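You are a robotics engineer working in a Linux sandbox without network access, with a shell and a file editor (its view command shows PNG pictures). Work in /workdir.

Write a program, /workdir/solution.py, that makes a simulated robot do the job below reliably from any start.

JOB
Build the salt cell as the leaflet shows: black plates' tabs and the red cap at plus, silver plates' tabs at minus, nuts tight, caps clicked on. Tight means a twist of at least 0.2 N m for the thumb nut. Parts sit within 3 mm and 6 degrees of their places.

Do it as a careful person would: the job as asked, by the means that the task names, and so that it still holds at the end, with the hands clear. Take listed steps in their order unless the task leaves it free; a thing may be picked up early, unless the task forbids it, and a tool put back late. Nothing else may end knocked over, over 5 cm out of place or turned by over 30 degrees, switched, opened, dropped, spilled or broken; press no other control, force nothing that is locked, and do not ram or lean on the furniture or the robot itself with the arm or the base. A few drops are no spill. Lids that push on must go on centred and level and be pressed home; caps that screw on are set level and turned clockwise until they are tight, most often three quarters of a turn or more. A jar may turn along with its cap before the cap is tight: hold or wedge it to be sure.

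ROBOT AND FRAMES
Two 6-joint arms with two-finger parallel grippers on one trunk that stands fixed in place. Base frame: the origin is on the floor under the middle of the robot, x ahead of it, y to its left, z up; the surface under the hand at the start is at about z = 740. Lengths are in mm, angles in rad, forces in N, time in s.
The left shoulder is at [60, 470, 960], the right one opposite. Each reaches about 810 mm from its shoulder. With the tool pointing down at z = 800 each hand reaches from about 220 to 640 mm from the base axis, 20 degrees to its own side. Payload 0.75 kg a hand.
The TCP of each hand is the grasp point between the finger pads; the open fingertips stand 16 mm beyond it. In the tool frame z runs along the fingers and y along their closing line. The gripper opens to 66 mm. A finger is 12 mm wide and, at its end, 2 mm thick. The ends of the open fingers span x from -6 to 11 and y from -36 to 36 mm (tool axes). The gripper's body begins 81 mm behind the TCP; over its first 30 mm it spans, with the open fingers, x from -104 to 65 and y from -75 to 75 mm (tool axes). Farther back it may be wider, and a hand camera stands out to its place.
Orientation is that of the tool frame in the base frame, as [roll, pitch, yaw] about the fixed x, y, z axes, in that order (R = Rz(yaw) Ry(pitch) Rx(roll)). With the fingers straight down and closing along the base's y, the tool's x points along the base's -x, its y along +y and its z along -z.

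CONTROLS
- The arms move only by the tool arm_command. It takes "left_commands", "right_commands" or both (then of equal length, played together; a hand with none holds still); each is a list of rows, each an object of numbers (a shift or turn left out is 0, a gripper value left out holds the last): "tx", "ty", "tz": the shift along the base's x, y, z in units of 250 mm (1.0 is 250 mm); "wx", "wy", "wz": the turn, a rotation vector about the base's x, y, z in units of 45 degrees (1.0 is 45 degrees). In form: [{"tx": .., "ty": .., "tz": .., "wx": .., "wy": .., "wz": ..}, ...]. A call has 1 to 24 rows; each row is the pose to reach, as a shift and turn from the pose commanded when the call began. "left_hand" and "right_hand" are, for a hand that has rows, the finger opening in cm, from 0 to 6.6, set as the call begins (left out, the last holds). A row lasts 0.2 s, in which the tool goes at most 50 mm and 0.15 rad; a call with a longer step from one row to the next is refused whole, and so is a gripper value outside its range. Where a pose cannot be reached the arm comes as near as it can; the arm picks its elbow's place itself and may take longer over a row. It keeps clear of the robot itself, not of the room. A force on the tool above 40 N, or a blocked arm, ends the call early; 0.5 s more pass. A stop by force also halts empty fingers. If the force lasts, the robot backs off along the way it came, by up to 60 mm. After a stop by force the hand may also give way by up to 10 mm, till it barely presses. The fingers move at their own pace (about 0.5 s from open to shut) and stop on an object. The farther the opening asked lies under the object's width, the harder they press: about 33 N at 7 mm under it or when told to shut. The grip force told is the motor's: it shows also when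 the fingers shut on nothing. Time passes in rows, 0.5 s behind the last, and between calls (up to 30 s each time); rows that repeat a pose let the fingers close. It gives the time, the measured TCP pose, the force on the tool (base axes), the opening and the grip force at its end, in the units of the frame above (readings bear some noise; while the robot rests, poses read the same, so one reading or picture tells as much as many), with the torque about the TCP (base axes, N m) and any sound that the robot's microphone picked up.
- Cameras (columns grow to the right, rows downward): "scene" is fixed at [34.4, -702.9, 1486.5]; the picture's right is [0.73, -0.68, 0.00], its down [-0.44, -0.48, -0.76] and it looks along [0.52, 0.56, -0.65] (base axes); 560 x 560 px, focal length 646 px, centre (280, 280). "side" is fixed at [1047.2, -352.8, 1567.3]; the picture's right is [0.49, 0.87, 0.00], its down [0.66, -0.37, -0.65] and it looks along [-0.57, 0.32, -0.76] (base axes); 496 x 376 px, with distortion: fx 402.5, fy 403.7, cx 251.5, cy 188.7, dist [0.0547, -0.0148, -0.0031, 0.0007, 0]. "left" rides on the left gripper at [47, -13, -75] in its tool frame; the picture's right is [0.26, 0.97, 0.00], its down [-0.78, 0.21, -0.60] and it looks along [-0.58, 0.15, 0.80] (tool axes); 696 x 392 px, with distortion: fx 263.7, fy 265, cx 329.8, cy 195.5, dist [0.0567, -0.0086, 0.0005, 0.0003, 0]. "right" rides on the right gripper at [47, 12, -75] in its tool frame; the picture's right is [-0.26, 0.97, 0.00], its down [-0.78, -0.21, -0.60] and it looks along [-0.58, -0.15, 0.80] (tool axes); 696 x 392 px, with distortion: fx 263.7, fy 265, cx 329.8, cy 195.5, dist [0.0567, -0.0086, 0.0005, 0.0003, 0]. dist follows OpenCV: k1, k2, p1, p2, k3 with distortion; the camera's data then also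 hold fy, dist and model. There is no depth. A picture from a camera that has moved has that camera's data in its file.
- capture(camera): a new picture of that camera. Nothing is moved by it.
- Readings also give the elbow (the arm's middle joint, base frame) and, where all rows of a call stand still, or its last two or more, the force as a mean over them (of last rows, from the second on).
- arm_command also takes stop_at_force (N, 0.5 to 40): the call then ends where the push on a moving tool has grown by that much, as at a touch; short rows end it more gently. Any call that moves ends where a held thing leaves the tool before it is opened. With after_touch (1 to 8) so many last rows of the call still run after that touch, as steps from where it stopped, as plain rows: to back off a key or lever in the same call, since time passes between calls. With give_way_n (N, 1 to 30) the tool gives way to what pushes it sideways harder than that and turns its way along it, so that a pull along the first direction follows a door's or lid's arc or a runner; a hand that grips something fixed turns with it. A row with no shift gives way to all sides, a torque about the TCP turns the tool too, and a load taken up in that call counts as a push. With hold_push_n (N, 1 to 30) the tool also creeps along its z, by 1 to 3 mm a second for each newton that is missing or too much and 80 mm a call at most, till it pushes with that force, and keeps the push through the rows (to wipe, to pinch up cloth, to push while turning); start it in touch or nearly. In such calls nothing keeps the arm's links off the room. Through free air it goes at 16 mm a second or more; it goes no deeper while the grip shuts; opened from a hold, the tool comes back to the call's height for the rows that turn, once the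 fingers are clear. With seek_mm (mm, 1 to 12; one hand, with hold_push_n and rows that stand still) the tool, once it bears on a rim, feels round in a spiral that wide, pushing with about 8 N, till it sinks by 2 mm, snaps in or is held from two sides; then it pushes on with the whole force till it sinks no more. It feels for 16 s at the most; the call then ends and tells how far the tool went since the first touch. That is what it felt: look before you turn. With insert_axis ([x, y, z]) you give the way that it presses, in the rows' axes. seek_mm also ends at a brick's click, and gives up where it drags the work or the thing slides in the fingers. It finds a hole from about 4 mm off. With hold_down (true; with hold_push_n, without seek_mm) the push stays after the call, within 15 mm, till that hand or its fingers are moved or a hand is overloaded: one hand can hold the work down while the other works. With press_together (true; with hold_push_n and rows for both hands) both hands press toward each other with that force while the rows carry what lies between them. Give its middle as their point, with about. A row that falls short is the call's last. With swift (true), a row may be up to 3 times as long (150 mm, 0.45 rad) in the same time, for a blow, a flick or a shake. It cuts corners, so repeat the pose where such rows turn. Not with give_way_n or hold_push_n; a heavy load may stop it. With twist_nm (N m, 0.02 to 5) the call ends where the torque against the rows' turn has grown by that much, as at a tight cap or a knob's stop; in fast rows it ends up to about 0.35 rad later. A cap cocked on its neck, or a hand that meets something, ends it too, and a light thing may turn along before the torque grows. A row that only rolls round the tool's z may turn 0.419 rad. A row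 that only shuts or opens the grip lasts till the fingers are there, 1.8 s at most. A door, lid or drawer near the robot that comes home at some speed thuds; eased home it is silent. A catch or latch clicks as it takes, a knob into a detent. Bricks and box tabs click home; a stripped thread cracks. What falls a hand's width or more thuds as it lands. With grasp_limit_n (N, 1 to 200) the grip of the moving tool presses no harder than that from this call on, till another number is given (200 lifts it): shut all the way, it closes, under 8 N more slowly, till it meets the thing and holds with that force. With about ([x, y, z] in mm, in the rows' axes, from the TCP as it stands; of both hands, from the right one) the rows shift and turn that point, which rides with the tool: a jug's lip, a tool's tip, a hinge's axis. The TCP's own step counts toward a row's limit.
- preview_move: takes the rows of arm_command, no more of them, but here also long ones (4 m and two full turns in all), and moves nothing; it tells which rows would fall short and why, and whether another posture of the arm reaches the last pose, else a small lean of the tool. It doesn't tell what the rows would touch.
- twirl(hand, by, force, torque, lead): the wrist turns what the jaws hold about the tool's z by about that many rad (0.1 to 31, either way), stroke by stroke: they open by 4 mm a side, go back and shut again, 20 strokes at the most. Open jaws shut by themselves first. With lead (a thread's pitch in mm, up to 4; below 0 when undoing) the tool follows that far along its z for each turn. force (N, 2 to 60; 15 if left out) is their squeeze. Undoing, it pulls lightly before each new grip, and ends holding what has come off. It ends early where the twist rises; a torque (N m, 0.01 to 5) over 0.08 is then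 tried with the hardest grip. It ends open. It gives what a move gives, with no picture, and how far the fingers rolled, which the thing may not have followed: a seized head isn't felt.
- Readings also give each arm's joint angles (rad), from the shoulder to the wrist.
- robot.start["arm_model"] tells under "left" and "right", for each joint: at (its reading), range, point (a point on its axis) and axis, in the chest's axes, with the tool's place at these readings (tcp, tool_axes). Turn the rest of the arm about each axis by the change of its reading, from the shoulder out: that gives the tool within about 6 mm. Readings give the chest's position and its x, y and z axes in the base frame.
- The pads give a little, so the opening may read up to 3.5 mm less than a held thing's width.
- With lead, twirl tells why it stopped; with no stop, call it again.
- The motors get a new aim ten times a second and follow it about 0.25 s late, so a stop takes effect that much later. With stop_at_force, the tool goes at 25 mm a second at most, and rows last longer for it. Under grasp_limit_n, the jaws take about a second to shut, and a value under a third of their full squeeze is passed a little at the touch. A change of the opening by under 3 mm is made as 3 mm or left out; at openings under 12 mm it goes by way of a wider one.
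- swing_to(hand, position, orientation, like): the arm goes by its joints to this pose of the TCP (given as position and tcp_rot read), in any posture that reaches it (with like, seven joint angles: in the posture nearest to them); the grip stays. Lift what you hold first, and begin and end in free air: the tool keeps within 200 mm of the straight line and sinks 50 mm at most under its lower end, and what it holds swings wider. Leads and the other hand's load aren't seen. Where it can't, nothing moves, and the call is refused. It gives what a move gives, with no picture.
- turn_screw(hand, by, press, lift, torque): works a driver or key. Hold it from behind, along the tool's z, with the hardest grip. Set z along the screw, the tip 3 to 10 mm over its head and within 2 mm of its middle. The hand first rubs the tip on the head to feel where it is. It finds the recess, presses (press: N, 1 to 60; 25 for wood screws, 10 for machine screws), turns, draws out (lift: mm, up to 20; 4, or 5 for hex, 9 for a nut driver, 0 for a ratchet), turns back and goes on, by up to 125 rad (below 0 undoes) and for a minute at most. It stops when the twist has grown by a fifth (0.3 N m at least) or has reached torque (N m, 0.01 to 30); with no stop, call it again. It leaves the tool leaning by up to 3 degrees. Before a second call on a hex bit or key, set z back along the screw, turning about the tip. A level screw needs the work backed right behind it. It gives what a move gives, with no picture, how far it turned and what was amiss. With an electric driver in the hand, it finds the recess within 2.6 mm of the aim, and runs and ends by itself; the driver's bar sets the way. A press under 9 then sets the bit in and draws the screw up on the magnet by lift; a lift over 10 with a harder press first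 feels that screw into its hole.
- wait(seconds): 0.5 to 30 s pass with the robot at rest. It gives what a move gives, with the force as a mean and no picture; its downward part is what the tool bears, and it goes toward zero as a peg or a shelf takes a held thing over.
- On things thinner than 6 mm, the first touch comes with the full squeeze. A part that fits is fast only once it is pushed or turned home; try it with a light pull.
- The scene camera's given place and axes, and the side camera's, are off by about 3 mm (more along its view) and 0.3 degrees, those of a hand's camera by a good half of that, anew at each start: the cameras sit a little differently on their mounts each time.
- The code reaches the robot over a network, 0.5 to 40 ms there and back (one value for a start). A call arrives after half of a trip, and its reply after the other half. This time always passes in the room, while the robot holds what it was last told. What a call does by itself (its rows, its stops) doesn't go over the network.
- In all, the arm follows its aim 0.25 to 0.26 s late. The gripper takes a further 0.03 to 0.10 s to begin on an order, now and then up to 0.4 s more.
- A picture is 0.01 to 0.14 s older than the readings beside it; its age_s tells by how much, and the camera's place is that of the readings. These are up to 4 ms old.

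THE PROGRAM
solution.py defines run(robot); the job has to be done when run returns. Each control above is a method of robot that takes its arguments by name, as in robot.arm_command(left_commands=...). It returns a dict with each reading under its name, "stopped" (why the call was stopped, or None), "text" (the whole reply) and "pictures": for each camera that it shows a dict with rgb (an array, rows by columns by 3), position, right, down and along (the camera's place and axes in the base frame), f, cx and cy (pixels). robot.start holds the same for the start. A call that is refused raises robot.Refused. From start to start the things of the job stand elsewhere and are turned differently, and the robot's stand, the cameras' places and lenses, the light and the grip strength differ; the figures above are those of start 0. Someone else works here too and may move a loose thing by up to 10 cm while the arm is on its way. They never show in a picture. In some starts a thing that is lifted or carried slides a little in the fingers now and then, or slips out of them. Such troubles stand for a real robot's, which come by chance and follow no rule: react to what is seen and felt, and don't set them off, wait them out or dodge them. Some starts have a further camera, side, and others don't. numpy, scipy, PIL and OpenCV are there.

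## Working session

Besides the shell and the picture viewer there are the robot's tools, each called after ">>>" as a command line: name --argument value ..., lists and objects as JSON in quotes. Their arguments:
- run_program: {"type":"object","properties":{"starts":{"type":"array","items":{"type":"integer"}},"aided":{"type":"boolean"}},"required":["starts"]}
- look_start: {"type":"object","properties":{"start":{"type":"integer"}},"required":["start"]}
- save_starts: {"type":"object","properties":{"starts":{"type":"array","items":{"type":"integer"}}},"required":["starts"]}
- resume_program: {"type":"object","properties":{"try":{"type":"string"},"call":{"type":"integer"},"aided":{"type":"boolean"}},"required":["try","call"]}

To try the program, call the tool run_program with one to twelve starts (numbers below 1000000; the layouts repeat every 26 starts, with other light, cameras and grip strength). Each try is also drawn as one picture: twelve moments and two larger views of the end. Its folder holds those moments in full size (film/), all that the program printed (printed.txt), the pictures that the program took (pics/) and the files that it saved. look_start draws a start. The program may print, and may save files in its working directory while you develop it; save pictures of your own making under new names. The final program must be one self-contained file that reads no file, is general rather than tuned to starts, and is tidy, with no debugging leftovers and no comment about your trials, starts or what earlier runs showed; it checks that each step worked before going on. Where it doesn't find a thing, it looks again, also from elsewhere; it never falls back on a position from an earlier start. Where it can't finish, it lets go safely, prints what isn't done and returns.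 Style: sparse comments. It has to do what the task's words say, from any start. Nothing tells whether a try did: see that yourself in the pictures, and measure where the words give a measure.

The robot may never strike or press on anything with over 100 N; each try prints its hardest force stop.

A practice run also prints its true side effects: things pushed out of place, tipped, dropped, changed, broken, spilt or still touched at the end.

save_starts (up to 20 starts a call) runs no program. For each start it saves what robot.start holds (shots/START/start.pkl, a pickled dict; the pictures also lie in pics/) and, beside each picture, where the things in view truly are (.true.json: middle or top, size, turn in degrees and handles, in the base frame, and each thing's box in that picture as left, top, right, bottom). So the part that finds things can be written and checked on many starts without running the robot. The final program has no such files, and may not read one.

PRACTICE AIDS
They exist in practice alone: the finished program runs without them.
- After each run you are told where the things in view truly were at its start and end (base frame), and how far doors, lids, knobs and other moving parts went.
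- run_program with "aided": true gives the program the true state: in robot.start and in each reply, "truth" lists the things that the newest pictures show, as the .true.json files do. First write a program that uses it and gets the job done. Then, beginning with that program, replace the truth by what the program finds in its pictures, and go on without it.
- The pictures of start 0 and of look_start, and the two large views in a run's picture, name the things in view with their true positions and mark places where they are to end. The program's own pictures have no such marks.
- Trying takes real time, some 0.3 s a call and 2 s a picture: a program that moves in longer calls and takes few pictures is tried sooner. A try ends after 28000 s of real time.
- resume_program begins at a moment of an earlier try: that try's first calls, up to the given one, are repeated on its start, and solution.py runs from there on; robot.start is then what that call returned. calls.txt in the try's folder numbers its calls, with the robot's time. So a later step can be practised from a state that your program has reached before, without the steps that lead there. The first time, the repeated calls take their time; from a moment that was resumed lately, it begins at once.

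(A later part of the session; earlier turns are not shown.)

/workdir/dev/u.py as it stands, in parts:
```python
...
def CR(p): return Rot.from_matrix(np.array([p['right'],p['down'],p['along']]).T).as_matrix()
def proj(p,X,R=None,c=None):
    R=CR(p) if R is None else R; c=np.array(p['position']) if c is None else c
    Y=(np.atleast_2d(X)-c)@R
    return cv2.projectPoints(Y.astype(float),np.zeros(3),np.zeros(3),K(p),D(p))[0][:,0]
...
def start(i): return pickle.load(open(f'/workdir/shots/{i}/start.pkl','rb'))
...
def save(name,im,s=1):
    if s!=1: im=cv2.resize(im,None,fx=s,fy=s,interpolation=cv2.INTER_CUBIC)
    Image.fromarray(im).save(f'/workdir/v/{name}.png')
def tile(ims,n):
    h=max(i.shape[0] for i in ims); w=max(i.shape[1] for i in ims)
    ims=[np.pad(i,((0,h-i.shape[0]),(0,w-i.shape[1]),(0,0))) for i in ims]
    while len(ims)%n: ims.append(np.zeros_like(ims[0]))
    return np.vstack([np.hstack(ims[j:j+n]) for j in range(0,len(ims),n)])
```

```bash
cd /workdir/runs/004_start0; ls . pics film; head -c 9000 printed.txt; head -20 calls.txt
```

```text
.:
calls.txt
film
film.png
log.pkl
pics
printed.txt
solution.py

film:
00_0s.png
01_8s.png
02_16s.png
03_21s.png
04_27s.png
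05_37s.png
06_43s.png
07_54s.png
08_59s.png
09_64s.png
10_78s.png
11_78s.png

pics:
000_left.json
000_left.png
000_right.json
000_right.png
000_scene.json
000_scene.png
000_side.json
000_side.png
003_right.json
003_right.png
005_right.json
005_right.png
008_right.json
008_right.png
010_right.json
010_right.png
012_right.json
012_right.png
013_scene.json
013_scene.png
014_side.json
014_side.png
016_right.json
016_right.png
100_right.json
100_right.png
103_right.json
103_right.png
105_right.json
105_right.png
 left t 1.6 cmd [ 350.  330. 1000.] err [ 5.9 -1.3 -0.9] rot [0.09 0.8  0.03] F [14.4, -7.5, 3.5] None [] 0.88
t: 1.6
left_position: [355.9, 328.7, 999.1]
left_tcp_rot: [3.14, -0.014, -3.141]
left_contact_force: [14.4, -7.5, 3.5]
left_ft_torque: [0.29, 0.23, -0.01]
left_gripper_width: 65.9
left_finger_force: 0.1
left_joint angles: [0.443, -0.072, 0.0, 1.861, 0.005, 1.368, 0.442]
left_elbow: [94.0, 454.0, 1263.9]
right_position: [268.1, -108.9, 1070.0]
right_tcp_rot: [-3.133, -0.007, -3.14]
right_contact_force: [-3.9, -6.7, -5.2]
right_ft_torque: [0.26, -0.23, -0.02]
right_gripper_width: 65.9
right_finger_force: 0.0
right_joint angles: [1.047, 0.208, 0.0, 1.267, 0.002, 1.677, 1.045]
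right_elbow: [119.8, -365.9, 1241.0]
left joints allow a turn about the tool's z of: [3.491, -2.618]
chest position: [0.1, -0.1, 960.0]
chest axes: [[1.0, 0.0, 0.0], [0.0, 1.0, 0.0], [0.0, 0.0, 1.0]]
 right t 3.6 cmd [480. -50. 930.] err [-16.2  -4.4  15.9] rot [ 0.61 -0.63 -0.03] F [-6.2, -6.7, 1.4] None [] 1.12
cap right 0.94 None
taken dict_keys(['stopped', 'text', 'taken', 'truth', 'pictures'])
 right t 4.4 cmd [560. -50. 900.] err [-95.9  -5.5  41.8] rot [ 0.32 -0.23 -0.03] F [-6.0, -5.1, 1.1] None [] 0.47
cap right 0.62 None
 right t 7.6 cmd [560. -50. 900.] err [-99.7  -8.9  35.7] rot [-0.4   1.98 -0.02] F [-6.3, -6.6, -0.1] None [] 1.81
cap right 0.99 None
 right t 8.9 cmd [ 560. -100.  870.] err [-98.3  -8.8  20.1] rot [-1.32  3.36 -0.11] F [24.9, 22.3, 1.0] None [] 0.67
cap right 0.7 None
 right t 10.0 cmd [560. -20. 870.] err [-96.9 -27.4  41.6] rot [ 0.29  1.29 -0.01] F [-9.1, -9.6, 1.7] None [] 0.59
cap right 0.62 None
cap scene 0.53 None
cap side 0.44 None
 right t 11.9 cmd [560. -20. 870.] err [-97.5 -27.9  37.8] rot [-0.11  1.7  -0.01] F [-4.4, -5.6, 2.1] None [] 0.95
cap right 0.63 None
 right t 12.7 cmd [561. -20. 870.] err [-98.5 -27.9  37.9] rot [-0.11  1.7  -0.01] F [-4.3, -4.1, 2.0] None [] 0.4
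 right t 13.4 cmd [562. -20. 870.] err [-99.5 -27.8  37.9] rot [-0.11  1.7  -0.01] F [-2.2, -2.6, 2.8] None [] 0.45
 right t 14.2 cmd [563. -20. 870.] err [-100.4  -27.8   37.9] rot [-0.11  1.58 -0.01] F [-2.9, -2.1, 3.8] None [] 0.43
 right t 14.9 cmd [564. -20. 870.] err [-101.4  -27.8   37.8] rot [-0.11  1.58 -0.01] F [-2.0, -1.8, 3.5] None [] 0.46
 right t 15.7 cmd [565. -20. 870.] err [-101.7  -28.4   37.7] rot [-0.11  1.7  -0.07] F [-2.2, -0.9, 3.2] None [] 0.43
 right t 16.4 cmd [566. -20. 870.] err [-102.5  -28.6   37.6] rot [-0.11  1.7  -0.07] F [-2.0, -1.2, 3.7] None [] 0.74
 right t 17.2 cmd [565. -20. 870.] err [-101.5  -28.6   37.4] rot [-0.11  1.7  -0.07] F [-0.8, -0.8, 3.5] None [] 0.45
 right t 17.9 cmd [564. -20. 870.] err [-102.8  -30.7   12.5] rot [-1.77  3.3  -0.23] F [12.5, 13.4, -2.8] None [] 0.46
 right t 18.7 cmd [563. -20. 870.] err [-103.8  -31.7   11.8] rot [-1.83  3.42 -0.12] F [20.8, 21.1, -0.2] None [] 0.45
 right t 19.4 cmd [562. -20. 870.] err [-103.1  -31.2   12.8] rot [-1.71  3.3  -0.18] F [24.0, 23.2, -0.9] None [] 0.44
 right t 20.2 cmd [561. -20. 870.] err [-103.8  -30.7   13.2] rot [-1.72  3.3  -0.06] F [25.9, 26.7, -0.3] None [] 0.43
 right t 21.1 cmd [560. -20. 870.] err [-103.7  -30.9   14.1] rot [-1.6   3.19 -0.06] F [27.6, 27.5, 1.3] None [] 0.53
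 right t 21.9 cmd [559. -20. 870.] err [-102.8  -31.2   13.9] rot [-1.72  3.19 -0.06] F [-10.8, -10.4, -3.1] stopped in row 1 (right hand): the force on the tool passed its limit at 40 N (the readings are from after the stop); the commanded pose is now the measured one [] 0.73
 right t 22.7 cmd [558. -20. 870.] err [-102.4  -31.4   13.4] rot [-1.83  3.3  -0.06] F [14.9, 14.7, 3.5] None [] 0.43
 right t 23.4 cmd [557. -20. 870.] err [-102.3  -32.4    9.7] rot [-2.12  3.59 -0.02] F [19.8, 19.8, 2.8] None [] 0.46
 right t 24.2 cmd [556. -20. 870.] err [-103.2  -34.     2.9] rot [-2.52  4.04 -0.1 ] F [25.1, 25.4, 0.9] None [] 0.48
 right t 25.1 cmd [555. -20. 870.] err [-103.4  -34.2   -0.1] rot [-2.69  4.22 -0.11] F [23.3, 24.8, -0.3] None [] 0.55
 right t 25.9 cmd [554. -20. 870.] err [-102.9  -33.5    0. ] rot [-2.69  4.22 -0.11] F [17.5, 17.7, -1.2] None [] 0.43
 right t 26.6 cmd [555. -20. 870.] err [-104.1  -33.4    0.2] rot [-2.69  4.22 -0.11] F [17.2, 17.2, -1.3] None [] 0.45
 right t 27.4 cmd [556. -20. 870.] err [-105.2  -33.3    1.1] rot [-2.7   4.21  0.  ] F [-9.4, -10.4, -7.6] None [] 0.73
 right t 28.1 cmd [557. -20. 870.] err [-104.7  -32.1    5.1] rot [-2.41  3.87  0.02] F [-13.6, -14.4, -6.1] None [] 0.43
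 right t 28.9 cmd [558. -20. 870.] err [-105.1  -32.4    5.7] rot [-2.29  3.82 -0.09] F [-12.6, -12.4, -6.1] None [] 0.45
 right t 29.6 cmd [559. -20. 870.] err [-104.3  -32.1   10.3] rot [-2.    3.47 -0.07] F [-12.5, -12.5, -4.3] None [] 0.44
 right t 30.4 cmd [560. -20. 870.] err [-103.6  -31.6   16. ] rot [-1.72  3.19 -0.12] F [-21.2, -20.5, -3.8] None [] 0.44
 right t 31.1 cmd [560. -19. 870.] err [-102.6  -31.7   19. ] rot [-1.43  3.01 -0.16] F [-21.9, -23.4, -4.1] None [] 0.44
 right t 31.9 cmd [560. -18. 870.] err [-101.5  -31.4   20.5] rot [-1.32  2.9  -0.05] F [-20.2, -20.3, -1.9] None [] 0.43
 right t 32.6 cmd [560. -17. 870.] err [-101.9  -32.2   20.4] rot [-1.32  2.9  -0.05] F [-10.8, -12.5, -0.6] None [] 0.78
 right t 33.5 cmd [560. -16. 870.] err [-102.1  -32.5   19.2] rot [-1.32  2.9  -0.05] F [-11.1, -12.5, -1.0] None [] 0.47
 right t 34.2 cmd [560. -15. 870.] err [-102.   -32.5   20.6] rot [-1.2   2.78 -0.04] F [-14.2, -15.4, -1.4] None [] 0.45
 right t 35.0 cmd [560. -14. 870.] err [-102.2  -33.    20.6] rot [-1.32  2.78 -0.04] F [-14.2, -15.7, -0.3] None [] 0.44
 right t 35.8 cmd [560. -15. 870.] err [-102.5  -31.7   20.3] rot [-1.43  2.9  -0.05] F [-0.5, -1.5, 2.9] None [] 0.49
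 right t 36.5 cmd [560. -16. 870.] err [-104.6  -32.8    8.1] rot [-2.18  3.7  -0.08] F [10.9, 11.7, 2.7] None [] 0.45
 right t 37.3 cmd [560. -17. 870.] err [-104.8  -32.2    7.1] rot [-2.41  3.82 -0.09] F [3.4, 2.7, -1.4] None [] 0.41
 right t 38.0 cmd [560. -18. 870.] err [-104.1  -31.8    5.4] rot [-2.29  3.76 -0.09] F [17.1, 18.8, 1.6] None [] 0.76
 right t 38.8 cmd [560. -19. 870.] err [-104.7  -32.6    1.8] rot [-2.58  4.1  -0.1 ] F [22.2, 23.6, 0.1] None [] 0.41
 right t 39.5 cmd [560. -20. 870.] err [-105.3  -32.4   -1.3] rot [-2.92  4.33 -0.12] F [24.5, 27.6, -0.4] None [] 0.42
 right t 40.3 cmd [560. -21. 870.] err [-105.3  -31.5   -1.4] rot [-2.81  4.27 -0.12] F [24.9, 26.5, -0.3] None [] 0.4
 right t 41.5 cmd [560. -22. 870.] err [-105.2  -32.5   -3.1] rot [-2.92  4.39 -0.12] F [-0.9, -2.1, -0.6] stopped in row 1 (right hand): the force on the tool passed its limit at 40 N (the readings are from after the stop); the commanded pose is now the measured one [] 0.61
 right t 42.2 cmd [560. -23. 870.] err [-106.1  -32.1   -5.1] rot [-3.09  4.62 -0.14] F [17.0, 16.9, 3.6] None [] 0.4
 right t 43.0 cmd [560. -24. 870.] err [-106.6  -31.6   -6.1] rot [-3.21  4.73 -0.14] F [17.0, 18.5, 2.7] None [] 0.42
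 right t 43.7 cmd [560. -25. 870.] err [-106.5  -31.9   -8.3] rot [-3.38  4.9  -0.16] F [19.7, 20.5, 1.6] None [] 0.74
 right t 44.5 cmd [560. -26. 870.] err [-107.3  -32.6  -13. ] rot [-3.72  5.19 -0.18] F [23.8, 25.6, 0.3] None [] 0.41
 right t 45.2 cmd [560. -25. 870.] err [-107.3  -33.6  -12.9] rot [-3.78  5.3  -0.19] F [-7.8, -7.8, -5.6] None [] 0.41
 right t 46.0 cmd [560. -24. 870.] err [-107.2  -34.5  -12.6] rot [-3.72  5.19 -0.18] F [-6.6, -7.5, -4.8] None [] 0.4
 right t 46.7 cmd [560. -23. 870.] err [-105.9  -34.3   -7.9] rot [-3.38  4.9  -0.16] F [-16.0, -16.8, -5.2] None [] 0.44
 right t 47.5 cmd [560. -22. 870.] err [-105.   -33.4   -2.7] rot [-3.09  4.62 -0.14] F [-19.6, -20.7, -3.9] None [] 0.43
 right t 48.4 cmd [560. -21. 870.] err [-104.4  -33.     2.9] rot [-2.69  4.22 -0.11] F [-20.2, -21.4, -3.0] None [] 0.52
 right t 49.2 cmd [560. -20. 870.] err [-104.8  -33.7    2.9] rot [-2.69  4.22 -0.11] F [-10.6, -11.3, 0.3] None [] 0.67
 right t 49.9 cmd [560. -20. 871.] err [-103.8  -32.8    4. ] rot [-2.58  4.04 -0.1 ] F [-23.1, -22.6, -1.8] None [] 0.43
 right t 50.7 cmd [560. -20. 872.] err [-103.8  -32.8    3.1] rot [-2.58  4.04 -0.1 ] F [-21.9, -22.9, -2.0] None [] 0.45
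 right t 51.4 cmd [560. -20. 873.] err [-103.9  -32.9    2. ] rot [-2.58  4.04 -0.1 ] F [-6.4, -7.5, 1.0] None [] 0.43
 right t 52.1 cmd [560. -20. 874.] err [-104.   -32.8    0.9] rot [-2.58  4.04 -0.1 ] F [-6.1, -6.9, 0.0] None [] 0.42
 right t 52.9 cmd [560. -20. 875.] err [-104.7  -33.3   -0.2] rot [-2.81  4.27 -0.12] F [-15.1, -15.1, -1.8] None [] 0.42
 right t 53.6 cmd [560. -20. 876.] err [-104.8  -33.4   -1.1] rot [-2.81  4.27 -0.  ] F [-13.5, -14.0, -2.3] None [] 0.43
 right t 54.4 cmd [560. -20. 875.] err [-104.8  -33.3    0. ] rot [-2.81  4.27 -0.  ] F [-13.0, -13.6, -2.1] None [] 0.71
 right t 55.1 cmd [560. -20. 874.] err [-104.7  -33.2    1.1] rot [-2.81  4.27 -0.  ] F [-15.0, -15.0, -2.1] None [] 0.43
 right t 55.9 cmd [560. -20. 873.] err [-103.7  -32.1    4.4] rot [-2.63  4.1  -0.11] F [-19.9, -21.7, -1.6] None [] 0.44
 right t 56.6 cmd [560. -1 1.6 s arm_command
2 3.6 s arm_command
3 3.7 s capture
4 4.4 s arm_command
5 4.5 s capture
6 7.6 s arm_command
7 7.7 s capture
8 8.9 s arm_command
9 9.0 s capture
10 10.0 s arm_command
11 10.1 s capture
12 10.1 s capture
13 10.1 s capture
14 11.9 s arm_command
15 11.9 s capture
16 12.7 s arm_command
17 13.4 s arm_command
18 14.2 s arm_command
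19 14.9 s arm_command
20 15.7 s arm_command
```

View /workdir/runs/004_start0/film.png

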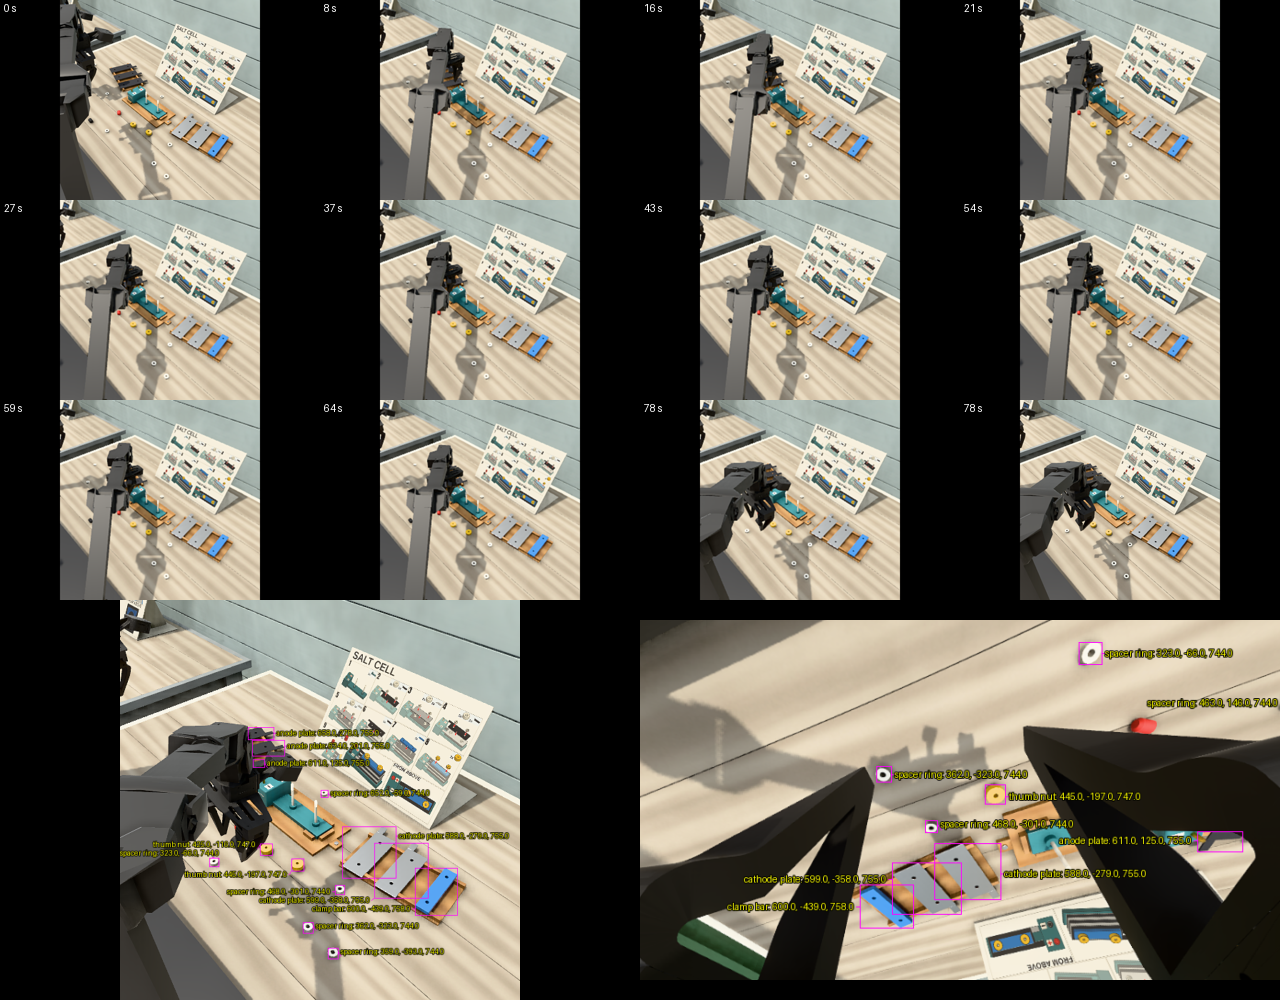

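```bash
cd /workdir/dev; python3 -c "
from u import *
d='/workdir/runs/004_start0/pics/'
ims=[np.array(Image.open(d+f'{n}_right.png'))[...,:3] for n in ['003','008','010','016','103','105']]
save('a',tile(ims,2),1.3)
L=pickle.load(open('/workdir/runs/004_start0/log.pkl','rb'))
print(L[1]['r']['text']); print(L[3]['r']['text']); print(L[2]['r']['truth'].keys() if hasattr(L[2]['r']['truth'],'keys') else L[2]['r']['truth'][:2])
print(L[1]['r'].keys())
"
```

```text
t: 3.6
left_position: [355.6, 329.1, 999.0]
left_tcp_rot: [3.14, -0.016, -3.14]
left_contact_force: [13.4, -6.7, 2.9]
left_ft_torque: [0.22, 0.21, 0.02]
left_gripper_width: 65.9
left_finger_force: 0.1
left_joint angles: [0.442, -0.073, 0.0, 1.861, 0.005, 1.368, 0.442]
left_elbow: [94.0, 454.0, 1263.9]
right_position: [463.8, -54.4, 945.9]
right_tcp_rot: [3.131, 0.011, 3.141]
right_contact_force: [-6.2, -6.7, 1.4]
right_ft_torque: [0.22, -0.23, -0.03]
right_gripper_width: 65.9
right_finger_force: 0.0
right_joint angles: [0.799, 1.042, 0.0, 0.241, 0.002, 1.845, 0.799]
right_elbow: [260.9, -263.1, 1060.0]
right hand out of reach, approached as far as the arm can: row 7 (row 7: the arm is stretched; short by 20.0 mm and 0.0 rad)
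right joints allow a turn about the tool's z of: [2.269, -3.84]
chest position: [0.1, -0.1, 960.0]
chest axes: [[1.0, 0.0, 0.0], [0.0, 1.0, 0.0], [0.0, 0.0, 1.0]]
t: 4.4
left_position: [355.5, 329.1, 998.9]
left_tcp_rot: [3.14, -0.016, -3.14]
left_contact_force: [11.2, -6.0, 1.9]
left_ft_torque: [0.23, 0.19, 0.06]
left_gripper_width: 65.9
left_finger_force: 0.0
left_joint angles: [0.442, -0.073, 0.0, 1.862, 0.005, 1.368, 0.442]
left_elbow: [94.0, 454.0, 1263.9]
right_position: [464.1, -55.5, 941.8]
right_tcp_rot: [3.136, 0.004, 3.141]
right_contact_force: [-6.0, -5.1, 1.1]
right_ft_torque: [0.19, -0.23, -0.02]
right_gripper_width: 65.9
right_finger_force: 0.0
right_joint angles: [0.798, 1.054, 0.0, 0.229, 0.002, 1.854, 0.798]
right_elbow: [263.0, -261.9, 1056.0]
right hand out of reach, approached as far as the arm can: row 1 (row 1: the arm is stretched; short by 27.0 mm and 0.0 rad)
right joints allow a turn about the tool's z of: [2.269, -3.84]
chest position: [0.1, -0.1, 960.0]
chest axes: [[1.0, 0.0, 0.0], [0.0, 1.0, 0.0], [0.0, 0.0, 1.0]]
[{'name': 'anode plate', 'centre': [658.0, 278.0, 755.0], 'size': [152.0, 50.0, 2.0], 'yaw': 163.0, 'tilt': 0, 'foot_top_z': [754.0, 756.0]}, {'name': 'spacer ring', 'centre': [442.0, 304.0, 744.0], 'size': [17.0, 17.0, 8.0], 'yaw': -94.0, 'tilt': 0, 'foot_top_z': [740.0, 748.0]}]
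dict_keys(['stopped', 'text', 't', 'left_position', 'left_tcp_rot', 'left_contact_force', 'left_ft_torque', 'left_gripper_width', 'left_finger_force', 'left_joint angles', 'left_elbow', 'right_position', 'right_tcp_rot', 'right_contact_force', 'right_ft_torque', 'right_gripper_width', 'right_finger_force', 'right_joint angles', 'right_elbow', 'right hand out of reach, approached as far as the arm can', "right joints allow a turn about the tool's z of", 'chest position', 'chest axes', 'truth', 'pictures'])
```

View /workdir/v/a.png

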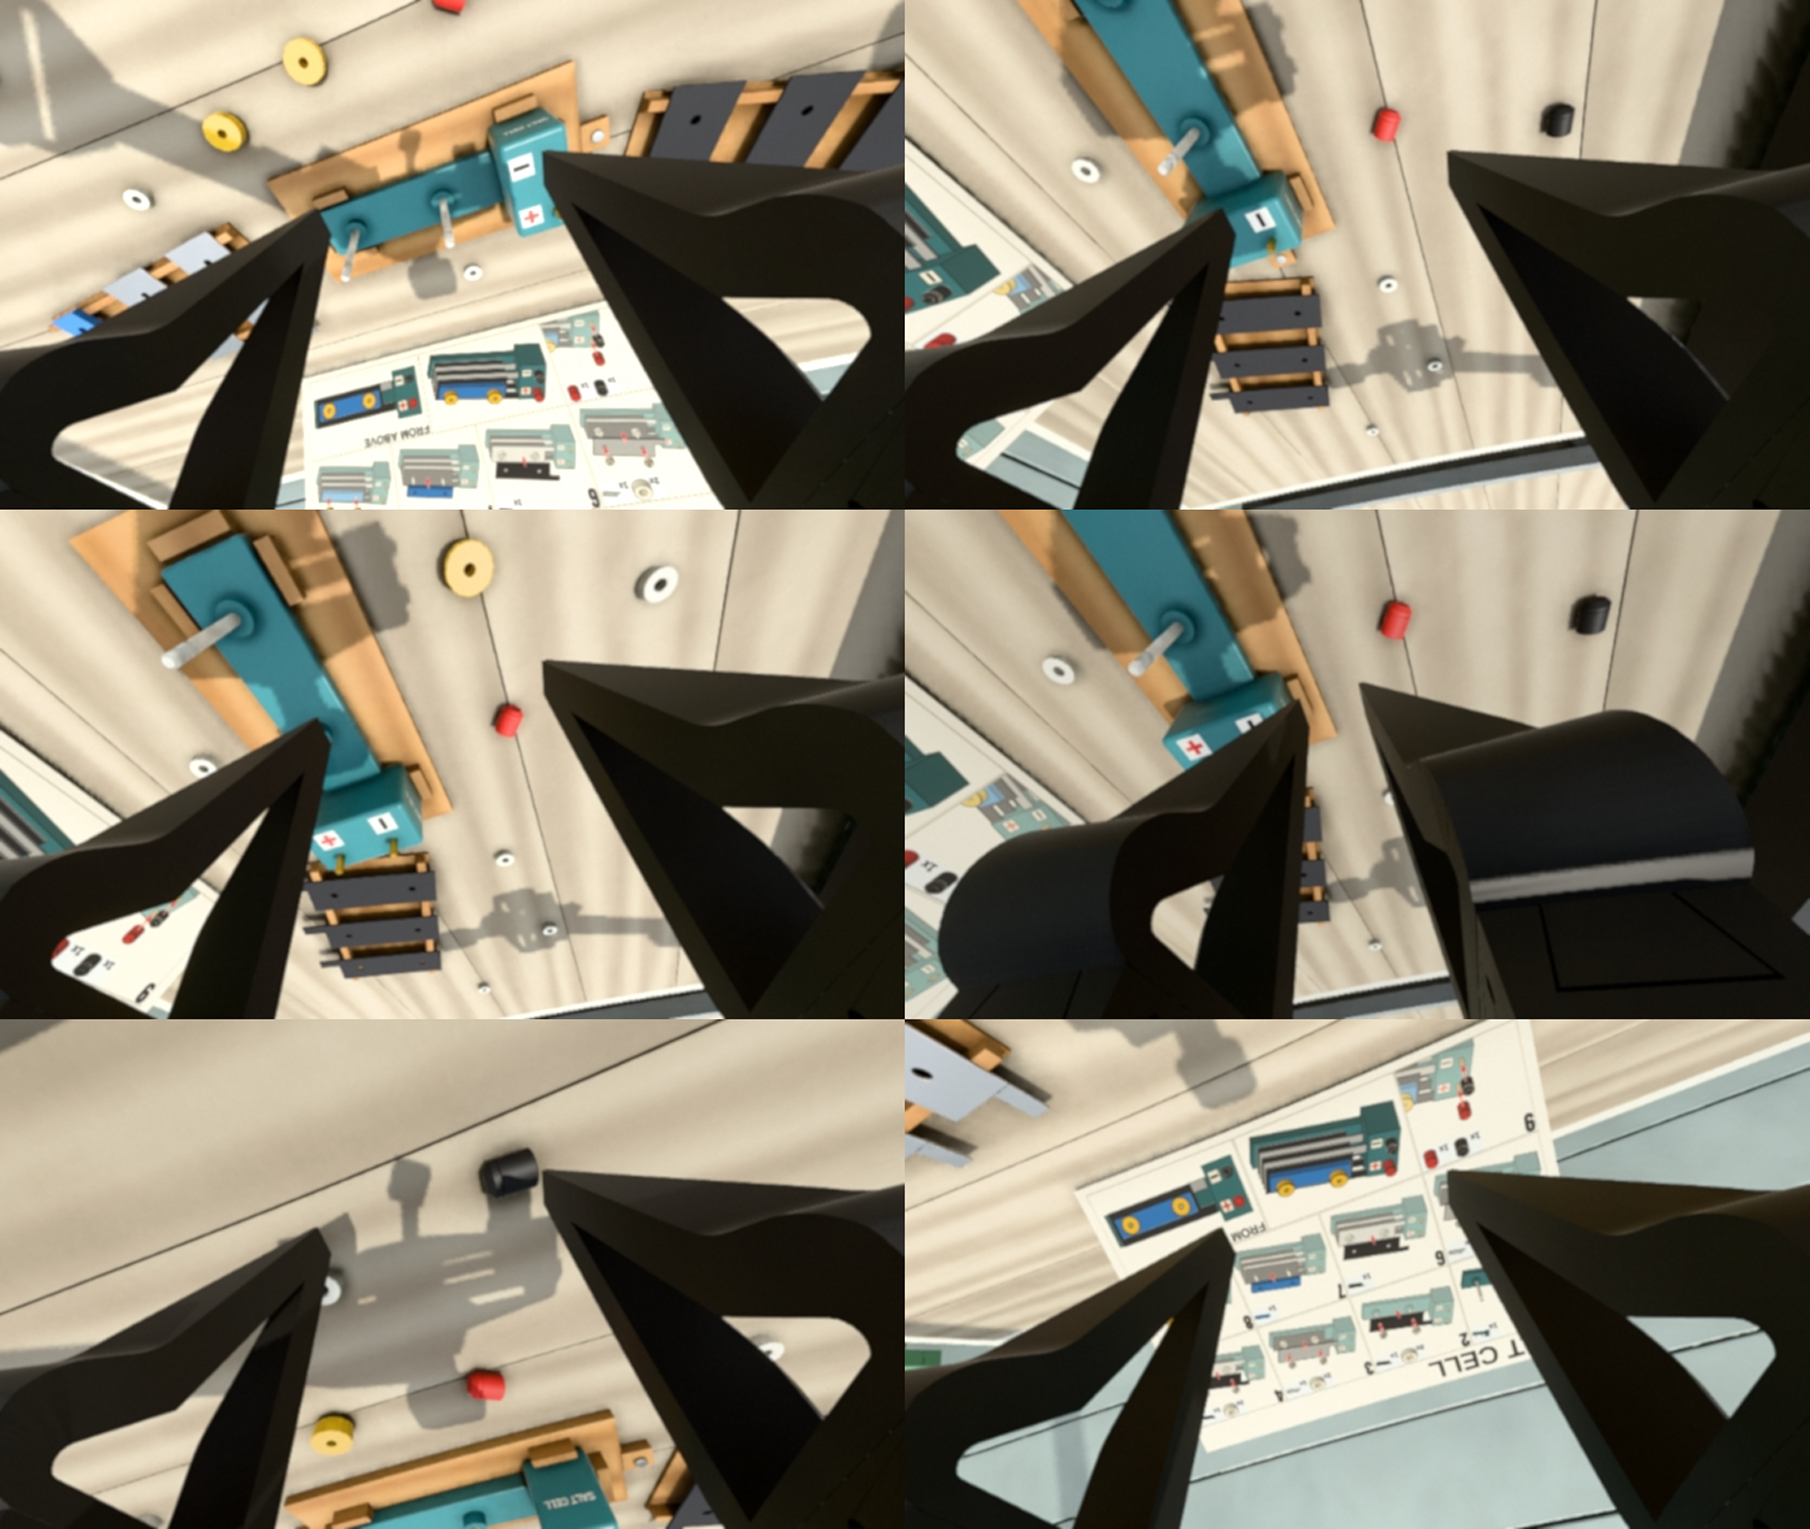

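```bash
cd /workdir/dev; cat > rough.py <<'E'
from u import *
for i in range(26):
    s=start(i); out=[]
    for c in('scene','side'):
        p=s['pictures'][c]
        # top view at z=756
        xs=np.arange(400,720,1.);ys=np.arange(-300,150,1.)
        X,Y=np.meshgrid(xs,ys,indexing='ij')
        uv=proj(p,np.c_[X.ravel(),Y.ravel(),np.full(X.size,754.)]).reshape(*X.shape,2).astype(np.float32)
        top=cv2.remap(p['rgb'],uv[...,0],uv[...,1],cv2.INTER_LINEAR)
        hsv=cv2.cvtColor(top,cv2.COLOR_RGB2HSV)
        out.append((hsv[...,0]>80)&(hsv[...,0]<102)&(hsv[...,1]>90))
    m=(out[0]&out[1]).astype(np.uint8); m=cv2.morphologyEx(m,cv2.MORPH_CLOSE,np.ones((9,9)))
    n,l,st,ce=cv2.connectedComponentsWithStats(m); k=1+st[1:,4].argmax()
    ii,jj=np.nonzero(l==k); P=np.c_[xs[ii],ys[jj]]
    y0=P[:,1].min(); q=P[P[:,1]<y0+125]
    c=q.mean(0); w,v=np.linalg.eigh(np.cov(q.T)); a=v[:,1]*np.sign(v[1,1])
    e=c+a*np.percentile((q-c)@a,0.5)
    r2=e+a*25; r1=e+a*109; po=e+a*190
    S=np.array([60,-470]);SL=np.array([60,470])
    print(i,'end',e,'ang',np.degrees(np.arctan2(a[0],a[1])).round(),'dR',np.array([np.linalg.norm(x-S) for x in(r2,r1,po)]).round(),'dL',np.array([np.linalg.norm(x-SL) for x in(r2,r1,po)]).round(), s['pictures']['side']['position'])
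E
python3 rough.py
```

```text
0 end [516.64  -2.51] ang 70.0 dR [676. 753. 829.] dL [668. 708. 754.] [1047.2 -352.8 1567.3]
1 end [ 597.84 -113.88] ang 1.0 dR [660. 713. 770.] dL [776. 719. 670.] [ 791.9 -740.  1487.5]
2 end [ 549.26 -170.92] ang -1.0 dR [586. 635. 689.] dL [786. 721. 662.] [  94.   444.2 1697. ]
3 end [ 553.76 -223.3 ] ang -1.0 dR [563. 607. 656.] dL [831. 764. 703.] [ 194.5 -749.6 1549.2]
4 end [ 550.68 -211.  ] ang 0.0 dR [567. 614. 666.] dL [819. 754. 695.] [ 700.6 -885.5 1470.8]
5 end [ 555.44 -150.26] ang -2.0 dR [603. 652. 706.] dL [774. 709. 651.] [ 272.4  763.8 1373.6]
6 end [ 608.72 -120.2 ] ang -2.0 dR [664. 712. 764.] dL [787. 727. 673.] [ 751.8  701.7 1533.6]
7 end [ 549.19 -267.99] ang 0.0 dR [539. 580. 627.] dL [865. 797. 735.] [ 932.9  344.3 1600.6]
8 end [ 547.95 -169.37] ang 2.0 dR [587. 640. 696.] dL [785. 723. 668.] [ 367.3  769.4 1433.6]
9 end [ 555.83 -158.81] ang -2.0 dR [598. 648. 701.] dL [781. 716. 658.] [-238.4  349.2 1529.6]
10 end [ 550.7  -174.01] ang -0.0 dR [586. 636. 691.] dL [790. 726. 668.] [-513.8  574.9 1586.3]
11 end [ 548.78 -259.02] ang 1.0 dR [543. 585. 634.] dL [857. 790. 729.] [1011.3 -359.7 1645.8]
12 end [ 550.98 -157.44] ang -1.0 dR [595. 645. 699.] dL [777. 712. 654.] [1076.1 -127.7 1607.4]
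13 end [ 546.8  -105.92] ang 8.0 dR [626. 689. 754.] dL [738. 687. 644.] [ 543.4  -51.1 1897.5]
14 end [ 546.76 -206.07] ang -0.0 dR [566. 613. 665.] dL [813. 747. 687.] [1051.6  200.6 1591.2]
15 end [545.35 -19.23] ang 34.0 dR [687. 769. 849.] dL [685. 677. 679.] [1089. -261. 1639.]
16 end [ 553.34 -166.  ] ang 0.0 dR [593. 644. 699.] dL [785. 722. 666.] [ 169.3 -820.3 1537.2]
17 end [ 549.32 -162.48] ang 2.0 dR [592. 646. 703.] dL [781. 719. 665.] [ 1035.4 -1006.5  1553. ]
18 end [ 552.   -162.99] ang 0.0 dR [594. 645. 700.] dL [782. 719. 663.] [ 262.7 -207.2 1912.3]
19 end [ 598.24 -107.19] ang 2.0 dR [664. 718. 775.] dL [772. 716. 668.] [ 563.2  776.2 1457.9]
20 end [ 552.22 -265.84] ang -3.0 dR [542. 579. 623.] dL [864. 794. 729.] [  79.2  800.8 1085.5]
21 end [ 554.43 -212.01] ang -0.0 dR [570. 616. 667.] dL [822. 757. 697.] [ 152.3  718.1 1466.7]
22 end [ 567.68 -256.44] ang -9.0 dR [557. 586. 624.] dL [864. 790. 720.] [ 711.9  593.  1480.6]
23 end [557.39 -98.14] ang -3.0 dR [635. 688. 744.] dL [736. 673. 617.] [ 139.5  732.  1404.5]
24 end [ 552.47 -161.83] ang 3.0 dR [596. 649. 707.] dL [782. 722. 668.] [ 260.3  763.2 1458. ]
25 end [ 547.85 -166.  ] ang 0.0 dR [588. 639. 694.] dL [782. 718. 661.] [   48.5 -1008.8  1790.5]
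```

```bash
cd /workdir/dev; cat > kin0.py <<'E'
from u import *
IDX=[0,1,3,4,5,6]
def fk(m,q):
    R=np.eye(3);t=np.zeros(3)
    for i in IDX:
        Ri=Rot.from_rotvec(np.array(m['axis'][i])/np.linalg.norm(m['axis'][i])*(q[i]-m['at'][i])).as_matrix();p=np.array(m['point'][i])
        t=t+R@(p-Ri@p);R=R@Ri
    return R@np.array(m['tcp'])+t+[0,0,960],R@np.array(m['tool_axes']).T
if __name__=='__main__':
    s=start(0);L=pickle.load(open('/workdir/runs/004_start0/log.pkl','rb'))
    for l in [l for l in L if l['kind']=='move'][::8]+[L[-1],L[-3]]:
        r=l['r'];h=l['h'];p,R=fk(s['arm_model'][h],r[h+'_joint angles'])
        print(h,p-r[h+'_position'],np.degrees(Rot.from_matrix(R@Rot.from_euler('xyz',r[h+'_tcp_rot']).as_matrix().T).as_rotvec()),r[h+'_joint angles'])
    np.set_printoptions(precision=3)
    for i in (0,1,2,3):
      for h in('left','right'):
        m=start(i)['arm_model'][h]
        R=np.eye(3);t=np.zeros(3);out=[]
        for j in IDX:
            a=np.array(m['axis'][j]);p=np.array(m['point'][j])
            out.append((R@p+t,R@a))
            Ri=Rot.from_rotvec(a/np.linalg.norm(a)*(-m['at'][j])).as_matrix()
            t=t+R@(p-Ri@p);R=R@Ri
        if i==0:
            for o in out: print(o)
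        print(h,fk(m,np.zeros(7))[0],fk(m,np.zeros(7))[1].ravel())
    # camera in tool frame
    for i in range(6):
      s=start(i)
      for h in('left','right'):
        p=s['pictures'][h];R=Rot.from_euler('xyz',s[h+'_tcp_rot']).as_matrix()
        print(h,R.T@(p['position']-s[h+'_position']),(R.T@CR(p)).T.ravel(),p['f'],p['cx'],p['cy'],p['dist'])
E
python3 kin0.py
```

```text
left [-0.28  0.02 -0.32] [0.04 0.08 0.01] [0.443, -0.072, 0.0, 1.861, 0.005, 1.368, 0.442]
right [-0.11 -0.07 -0.76] [-0.07 -0.    0.01] [0.803, 1.117, 0.0, 0.222, 0.019, 1.826, -0.764]
right [-0.19  0.18 -0.49] [0.02 0.04 0.07] [0.803, 1.077, 0.0, 0.387, 0.021, 1.74, -0.764]
right [ 0.12 -0.03 -0.29] [-0.05 -0.06  0.03] [0.81, 1.035, 0.0, 0.513, 0.019, 1.679, -0.759]
right [-0.29  0.36  0.29] [ 0.1  -0.04 -0.04] [0.806, 1.072, 0.0, 0.368, 0.021, 1.752, -0.761]
right [-0.04 -0.02  0.3 ] [ 0.04  0.09 -0.02] [0.808, 1.091, 0.0, 0.382, 0.021, 1.744, -0.759]
right [ 0.56 -0.22  0.21] [ 0.02 -0.05 -0.02] [0.801, 1.058, 0.0, 0.511, 0.019, 1.682, -0.766]
right [ 0.02  0.3  -0.53] [-0.03  0.    0.03] [0.805, 1.084, 0.0, 0.4, 0.019, 1.74, -0.763]
right [-0.11  0.22 -0.49] [-0.07  0.03  0.06] [0.805, 1.091, 0.0, 0.379, 0.021, 1.754, -0.763]
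right [ 0.34 -0.19 -0.17] [ 0.03  0.03 -0.04] [0.806, 1.08, 0.0, 0.438, 0.021, 1.709, -0.761]
right [-0.28 -0.21 -0.17] [-0.07  0.05 -0.07] [1.082, 0.752, 0.0, 1.283, 0.059, 1.093, 1.056]
right [-0.06 -0.12 -0.11] [-0.01  0.   -0.09] [0.759, 0.0, 0.0, 1.951, 0.063, 1.197, 0.744]
right [-0.07 -0.35 -0.16] [-0.01  0.08 -0.02] [0.747, 0.829, 0.0, 0.777, -0.447, 1.047, 0.853]
(array([ 60., 470., -48.]), array([ 0.,  0., -1.]))
(array([ 60., 470.,   0.]), array([0., 1., 0.]))
(array([119.47 , 469.99 , 300.018]), array([0., 1., 0.]))
(array([119.519, 469.982, 500.121]), array([ 0., -0., -1.]))
(array([119.45 , 469.982, 600.093]), array([ 0.,  1., -0.]))
(array([119.485, 470.014, 704.904]), array([-0., -0., -1.]))
left [ 119.402  470.053 1759.914] [ 1.     0.001 -0.001 -0.001  1.     0.     0.001 -0.     1.   ]
(array([  60. , -470. ,  -48.1]), array([0., 0., 1.]))
(array([  60., -470.,    0.]), array([0., 1., 0.]))
(array([ 119.616, -470.016,  300.041]), array([0., 1., 0.]))
(array([ 119.638, -470.01 ,  499.989]), array([-0.,  0.,  1.]))
(array([ 119.597, -469.964,  599.943]), array([ 0.,  1., -0.]))
(array([ 119.543, -469.973,  704.749]), array([-0.,  0.,  1.]))
right [ 119.441 -470.028 1759.755] [ 1.    -0.001 -0.001  0.001  1.     0.     0.001 -0.     1.   ]
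left [ 119.555  470.01  1759.84 ] [ 1.     0.001 -0.001 -0.001  1.    -0.     0.001  0.     1.   ]
right [ 119.406 -469.92  1759.734] [ 1.    -0.001 -0.001  0.001  1.    -0.     0.001  0.     1.   ]
left [ 119.341  469.994 1759.695] [ 1.     0.001 -0.001 -0.001  1.    -0.     0.001  0.     1.   ]
right [ 119.524 -470.043 1759.871] [ 1.    -0.001 -0.001  0.001  1.    -0.     0.001  0.     1.   ]
left [ 119.657  469.974 1759.78 ] [ 1.     0.001 -0.001 -0.001  1.     0.     0.001 -0.     1.   ]
right [ 119.505 -470.089 1759.693] [ 1.    -0.001 -0.001  0.001  1.     0.     0.001  0.     1.   ]
left [ 47.357 -13.018 -76.472] [ 0.256  0.967  0.002 -0.775  0.207 -0.597 -0.577  0.152  0.802] 263.7 329.8 195.5 [ 0.057 -0.009  0.001  0.     0.   ]
right [ 46.453  13.079 -75.111] [-0.255  0.967  0.001 -0.775 -0.204 -0.598 -0.578 -0.153  0.802] 263.7 329.8 195.5 [ 0.057 -0.009  0.001  0.     0.   ]
left [ 47.478 -12.351 -76.072] [ 0.257  0.966 -0.    -0.776  0.206 -0.596 -0.576  0.153  0.803] 263.7 329.8 195.5 [ 0.057 -0.009  0.001  0.     0.   ]
right [ 46.983  12.035 -75.238] [-0.255  0.967 -0.001 -0.776 -0.205 -0.596 -0.577 -0.151  0.803] 263.7 329.8 195.5 [ 0.057 -0.009  0.001  0.     0.   ]
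left [ 47.016 -12.222 -75.895] [ 0.256  0.967  0.001 -0.775  0.206 -0.598 -0.578  0.153  0.802] 263.7 329.8 195.5 [ 0.057 -0.009  0.001  0.     0.   ]
right [ 48.057  12.678 -75.309] [-0.255  0.967  0.001 -0.775 -0.204 -0.597 -0.577 -0.154  0.802] 263.7 329.8 195.5 [ 0.057 -0.009  0.001  0.     0.   ]
left [ 46.534 -12.359 -76.203] [ 0.257  0.967  0.    -0.776  0.206 -0.597 -0.577  0.153  0.803] 263.7 329.8 195.5 [ 0.057 -0.009  0.001  0.     0.   ]
right [ 47.833  12.528 -74.977] [-0.255  0.967  0.    -0.776 -0.204 -0.597 -0.578 -0.152  0.802] 263.7 329.8 195.5 [ 0.057 -0.009  0.001  0.     0.   ]
left [ 47.468 -12.171 -76.358] [ 0.257  0.967 -0.001 -0.776  0.206 -0.596 -0.576  0.153  0.803] 263.7 329.8 195.5 [ 0.057 -0.009  0.001  0.     0.   ]
right [ 47.016  11.737 -74.701] [-0.256  0.967 -0.    -0.776 -0.206 -0.596 -0.576 -0.153  0.803] 263.7 329.8 195.5 [ 0.057 -0.009  0.001  0.     0.   ]
left [ 47.446 -11.919 -76.088] [ 0.257  0.967  0.    -0.774  0.206 -0.598 -0.578  0.153  0.801] 263.7 329.8 195.5 [ 0.057 -0.009  0.001  0.     0.   ]
right [ 47.105  11.781 -74.901] [-0.254  0.967 -0.002 -0.775 -0.205 -0.597 -0.578 -0.151  0.802] 263.7 329.8 195.5 [ 0.057 -0.009  0.001  0.     0.   ]
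```

```bash
cd /workdir/dev; cat > pnp0.py <<'E'
from u import *
from scipy.optimize import least_squares
def corners(t):
    s=np.array(t['size'])/2
    c=np.array([[a,b,c] for a in(-1,1) for b in(-1,1) for c in(-1,1)])*s
    return c@Rot.from_euler('z',t['yaw'],degrees=True).as_matrix().T+t['centre']
def fit(p,th):
    H,W=p['rgb'].shape[:2]
    th=[t for t in th if 'box' in t and t['box'][0]>1 and t['box'][1]>1 and t['box'][2]<W-2 and t['box'][3]<H-2]
    if len(th)<4: return None
    def res(x):
        R=Rot.from_rotvec(x[:3]/100).as_matrix()@CR(p);c=p['position']+x[3:]
        o=[]
        for t in th:
            uv=proj(p,corners(t),R,c);b=np.array(t['box'],float)
            o+=list((uv.min(0)+uv.max(0))/2-(b[:2]+b[2:])/2)
        return np.r_[o,x[3:]*.03]
    r=least_squares(res,np.zeros(6),loss='soft_l1')
    return r.x,len(th),np.sqrt(np.mean(r.fun**2))
if __name__=='__main__':
  for i in range(0,26,2):
    s=start(i)
    for h in('left','right','scene'):
        p=s['pictures'][h];f=fit(p,json.load(open(f'/workdir/shots/{i}/pics/000_{h}.true.json'))['things'])
        if f: print(i,h,np.degrees(f[0][:3]/100),f[0][3:],f[1],round(f[2],2))
  L=pickle.load(open('/workdir/runs/004_start0/log.pkl','rb'))
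  for l in L:
    if l['kind']=='cap':
        p=l['r']['pictures'][l['h']];f=fit(p,l['r']['truth'])
        if f: print(l['h'],p['position'],np.degrees(f[0][:3]/100),f[0][3:],f[1],round(f[2],2))
        else: print(l['h'],[('box' in t) for t in l['r']['truth']])
E
python3 pnp0.py
```

```text
0 left [-1.66 -1.41  1.29] [-13.66  10.79  -3.22] 5 0.48
0 right [ 2.33 -0.18 -5.29] [-8.63  4.4   2.05] 12 2.64
0 scene [-0.08 -0.45  0.09] [-2.08 -2.5  -2.66] 15 0.88
2 left [ 4.    2.12 -2.61] [  4.31 -13.76  10.41] 6 1.05
2 right [-1.61 -2.96  0.55] [-5.6   1.83 -5.75] 11 6.15
2 scene [-0.23 -0.44 -0.12] [-7.78  1.77 11.19] 16 1.17
4 left [-0.    0.88  5.75] [-1.76 -7.16  2.84] 7 0.82
4 right [ 0.69  1.67 -3.8 ] [ 1.   -0.86  3.44] 12 9.99
4 scene [ 0.09 -0.5   0.31] [-1.66 -1.7  -5.16] 16 1.56
6 left [-2.84 -0.76 -1.16] [-13.87   6.07  -4.38] 7 0.74
6 right [ 1.34  4.57 -4.8 ] [ 7.12 -1.28  9.82] 13 5.65
6 scene [0.17 0.23 0.39] [-3.51 -1.52  1.97] 16 2.1
8 left [-1.37 -0.47  1.69] [-8.91  1.21 -4.21] 8 0.41
8 right [0.84 0.32 4.21] [-17.59  -9.57   9.16] 10 10.47
8 scene [ 0.03 -0.47 -0.03] [-4.54 -2.7   5.5 ] 16 0.45
10 left [ 0.3  -0.07  1.51] [-2.43  8.53  0.84] 6 1.07
10 right [-1.99 -0.39  1.39] [ 2.62 -1.24 -3.56] 11 6.57
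10 scene [ 0.01 -0.1   0.05] [-2.24  7.06 -0.74] 16 1.46
12 left [-0.77 -0.77 -4.6 ] [-1.87  2.18  0.92] 10 0.49
12 right [-4.87  3.66  3.74] [18.19 -4.03 -0.88] 12 10.69
12 scene [0.62 0.13 0.61] [-9.18  5.8  14.53] 16 1.15
14 left [-0.26 -3.73 -1.73] [-13.44   0.86 -10.29] 12 11.99
14 right [-3.05 -4.03 -0.94] [-7.29 16.92 -5.85] 10 5.13
14 scene [-0.23 -0.4   0.1 ] [-1.13 -5.02 -0.36] 16 2.78
16 left [-2.48 -0.6  -2.74] [-11.96  -0.99   1.23] 7 0.33
16 right [ 1.34 -0.97 -3.24] [-5.61  9.64 -0.49] 12 7.36
16 scene [ 0.67  0.15 -0.12] [-8.47 17.92 17.68] 16 0.9
18 left [-0.42 -2.02  1.34] [-11.23  -4.2   -5.31] 7 0.49
18 right [ 0.25 -0.44 -3.02] [-6.51  3.57 -2.9 ] 10 13.85
18 scene [ 0.11 -0.38  0.09] [-4.64 -0.11  1.79] 16 1.76
20 left [ 2.69 -1.15 -0.83] [ 1.9  -6.32 -5.74] 7 0.27
20 right [-1.68 -1.16 -0.06] [-0.45  0.74 -6.44] 13 9.52
20 scene [ 0.16 -0.33 -0.17] [-2.3  -0.56  0.84] 16 1.68
22 left [ 4.01 -3.86 -2.27] [-0.77 -2.47 -6.37] 6 0.51
22 right [-2.38  1.6   2.69] [ 5.75 11.98  2.59] 10 7.4
22 scene [-0.03 -0.26 -0.13] [-8.59 -8.46 -0.56] 15 1.04
24 left [-0.85 -3.34  0.69] [-15.58  -4.48  -5.59] 10 0.35
24 right [ 2.76 -0.56  0.4 ] [-11.82 -29.59  14.83] 11 13.05
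24 scene [-0.08  0.02  0.11] [-1.    2.25 -1.8 ] 15 1.35
right [False, False, False, False, False, False, False, False, False, False, False, False, False, False, False, False]
right [False, False, False, False, False, False, False, False, False, False, False, False, False, False, False, False]
right [False, False, False, False, False, False, False, False, False, False, False, False, False, False, False, False]
right [False, False, False, False, False, False, False, False, False, False, False, False, False, False, False, False]
right [False, False, False, False, False, False, False, False, False, False, False, False, False, False, False, False]
scene [False, False, False, False, False, False, False, False, False, False, False, False, False, False, False, False]
side [False, False, False, False, False, False, False, False, False, False, False, False, False, False, False, False]
right [False, False, False, False, False, False, False, False, False, False, False, False, False, False, False, False]
right [False, False, False, False, False, False, False, False, False, False, False, False, False, False, False, False]
right [False, False, False, False, False, False, False, False, False, False, False, False, False, False, False, False]
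right [False, False, False, False, False, False, False, False, False, False, False, False, False, False, False, False]
```

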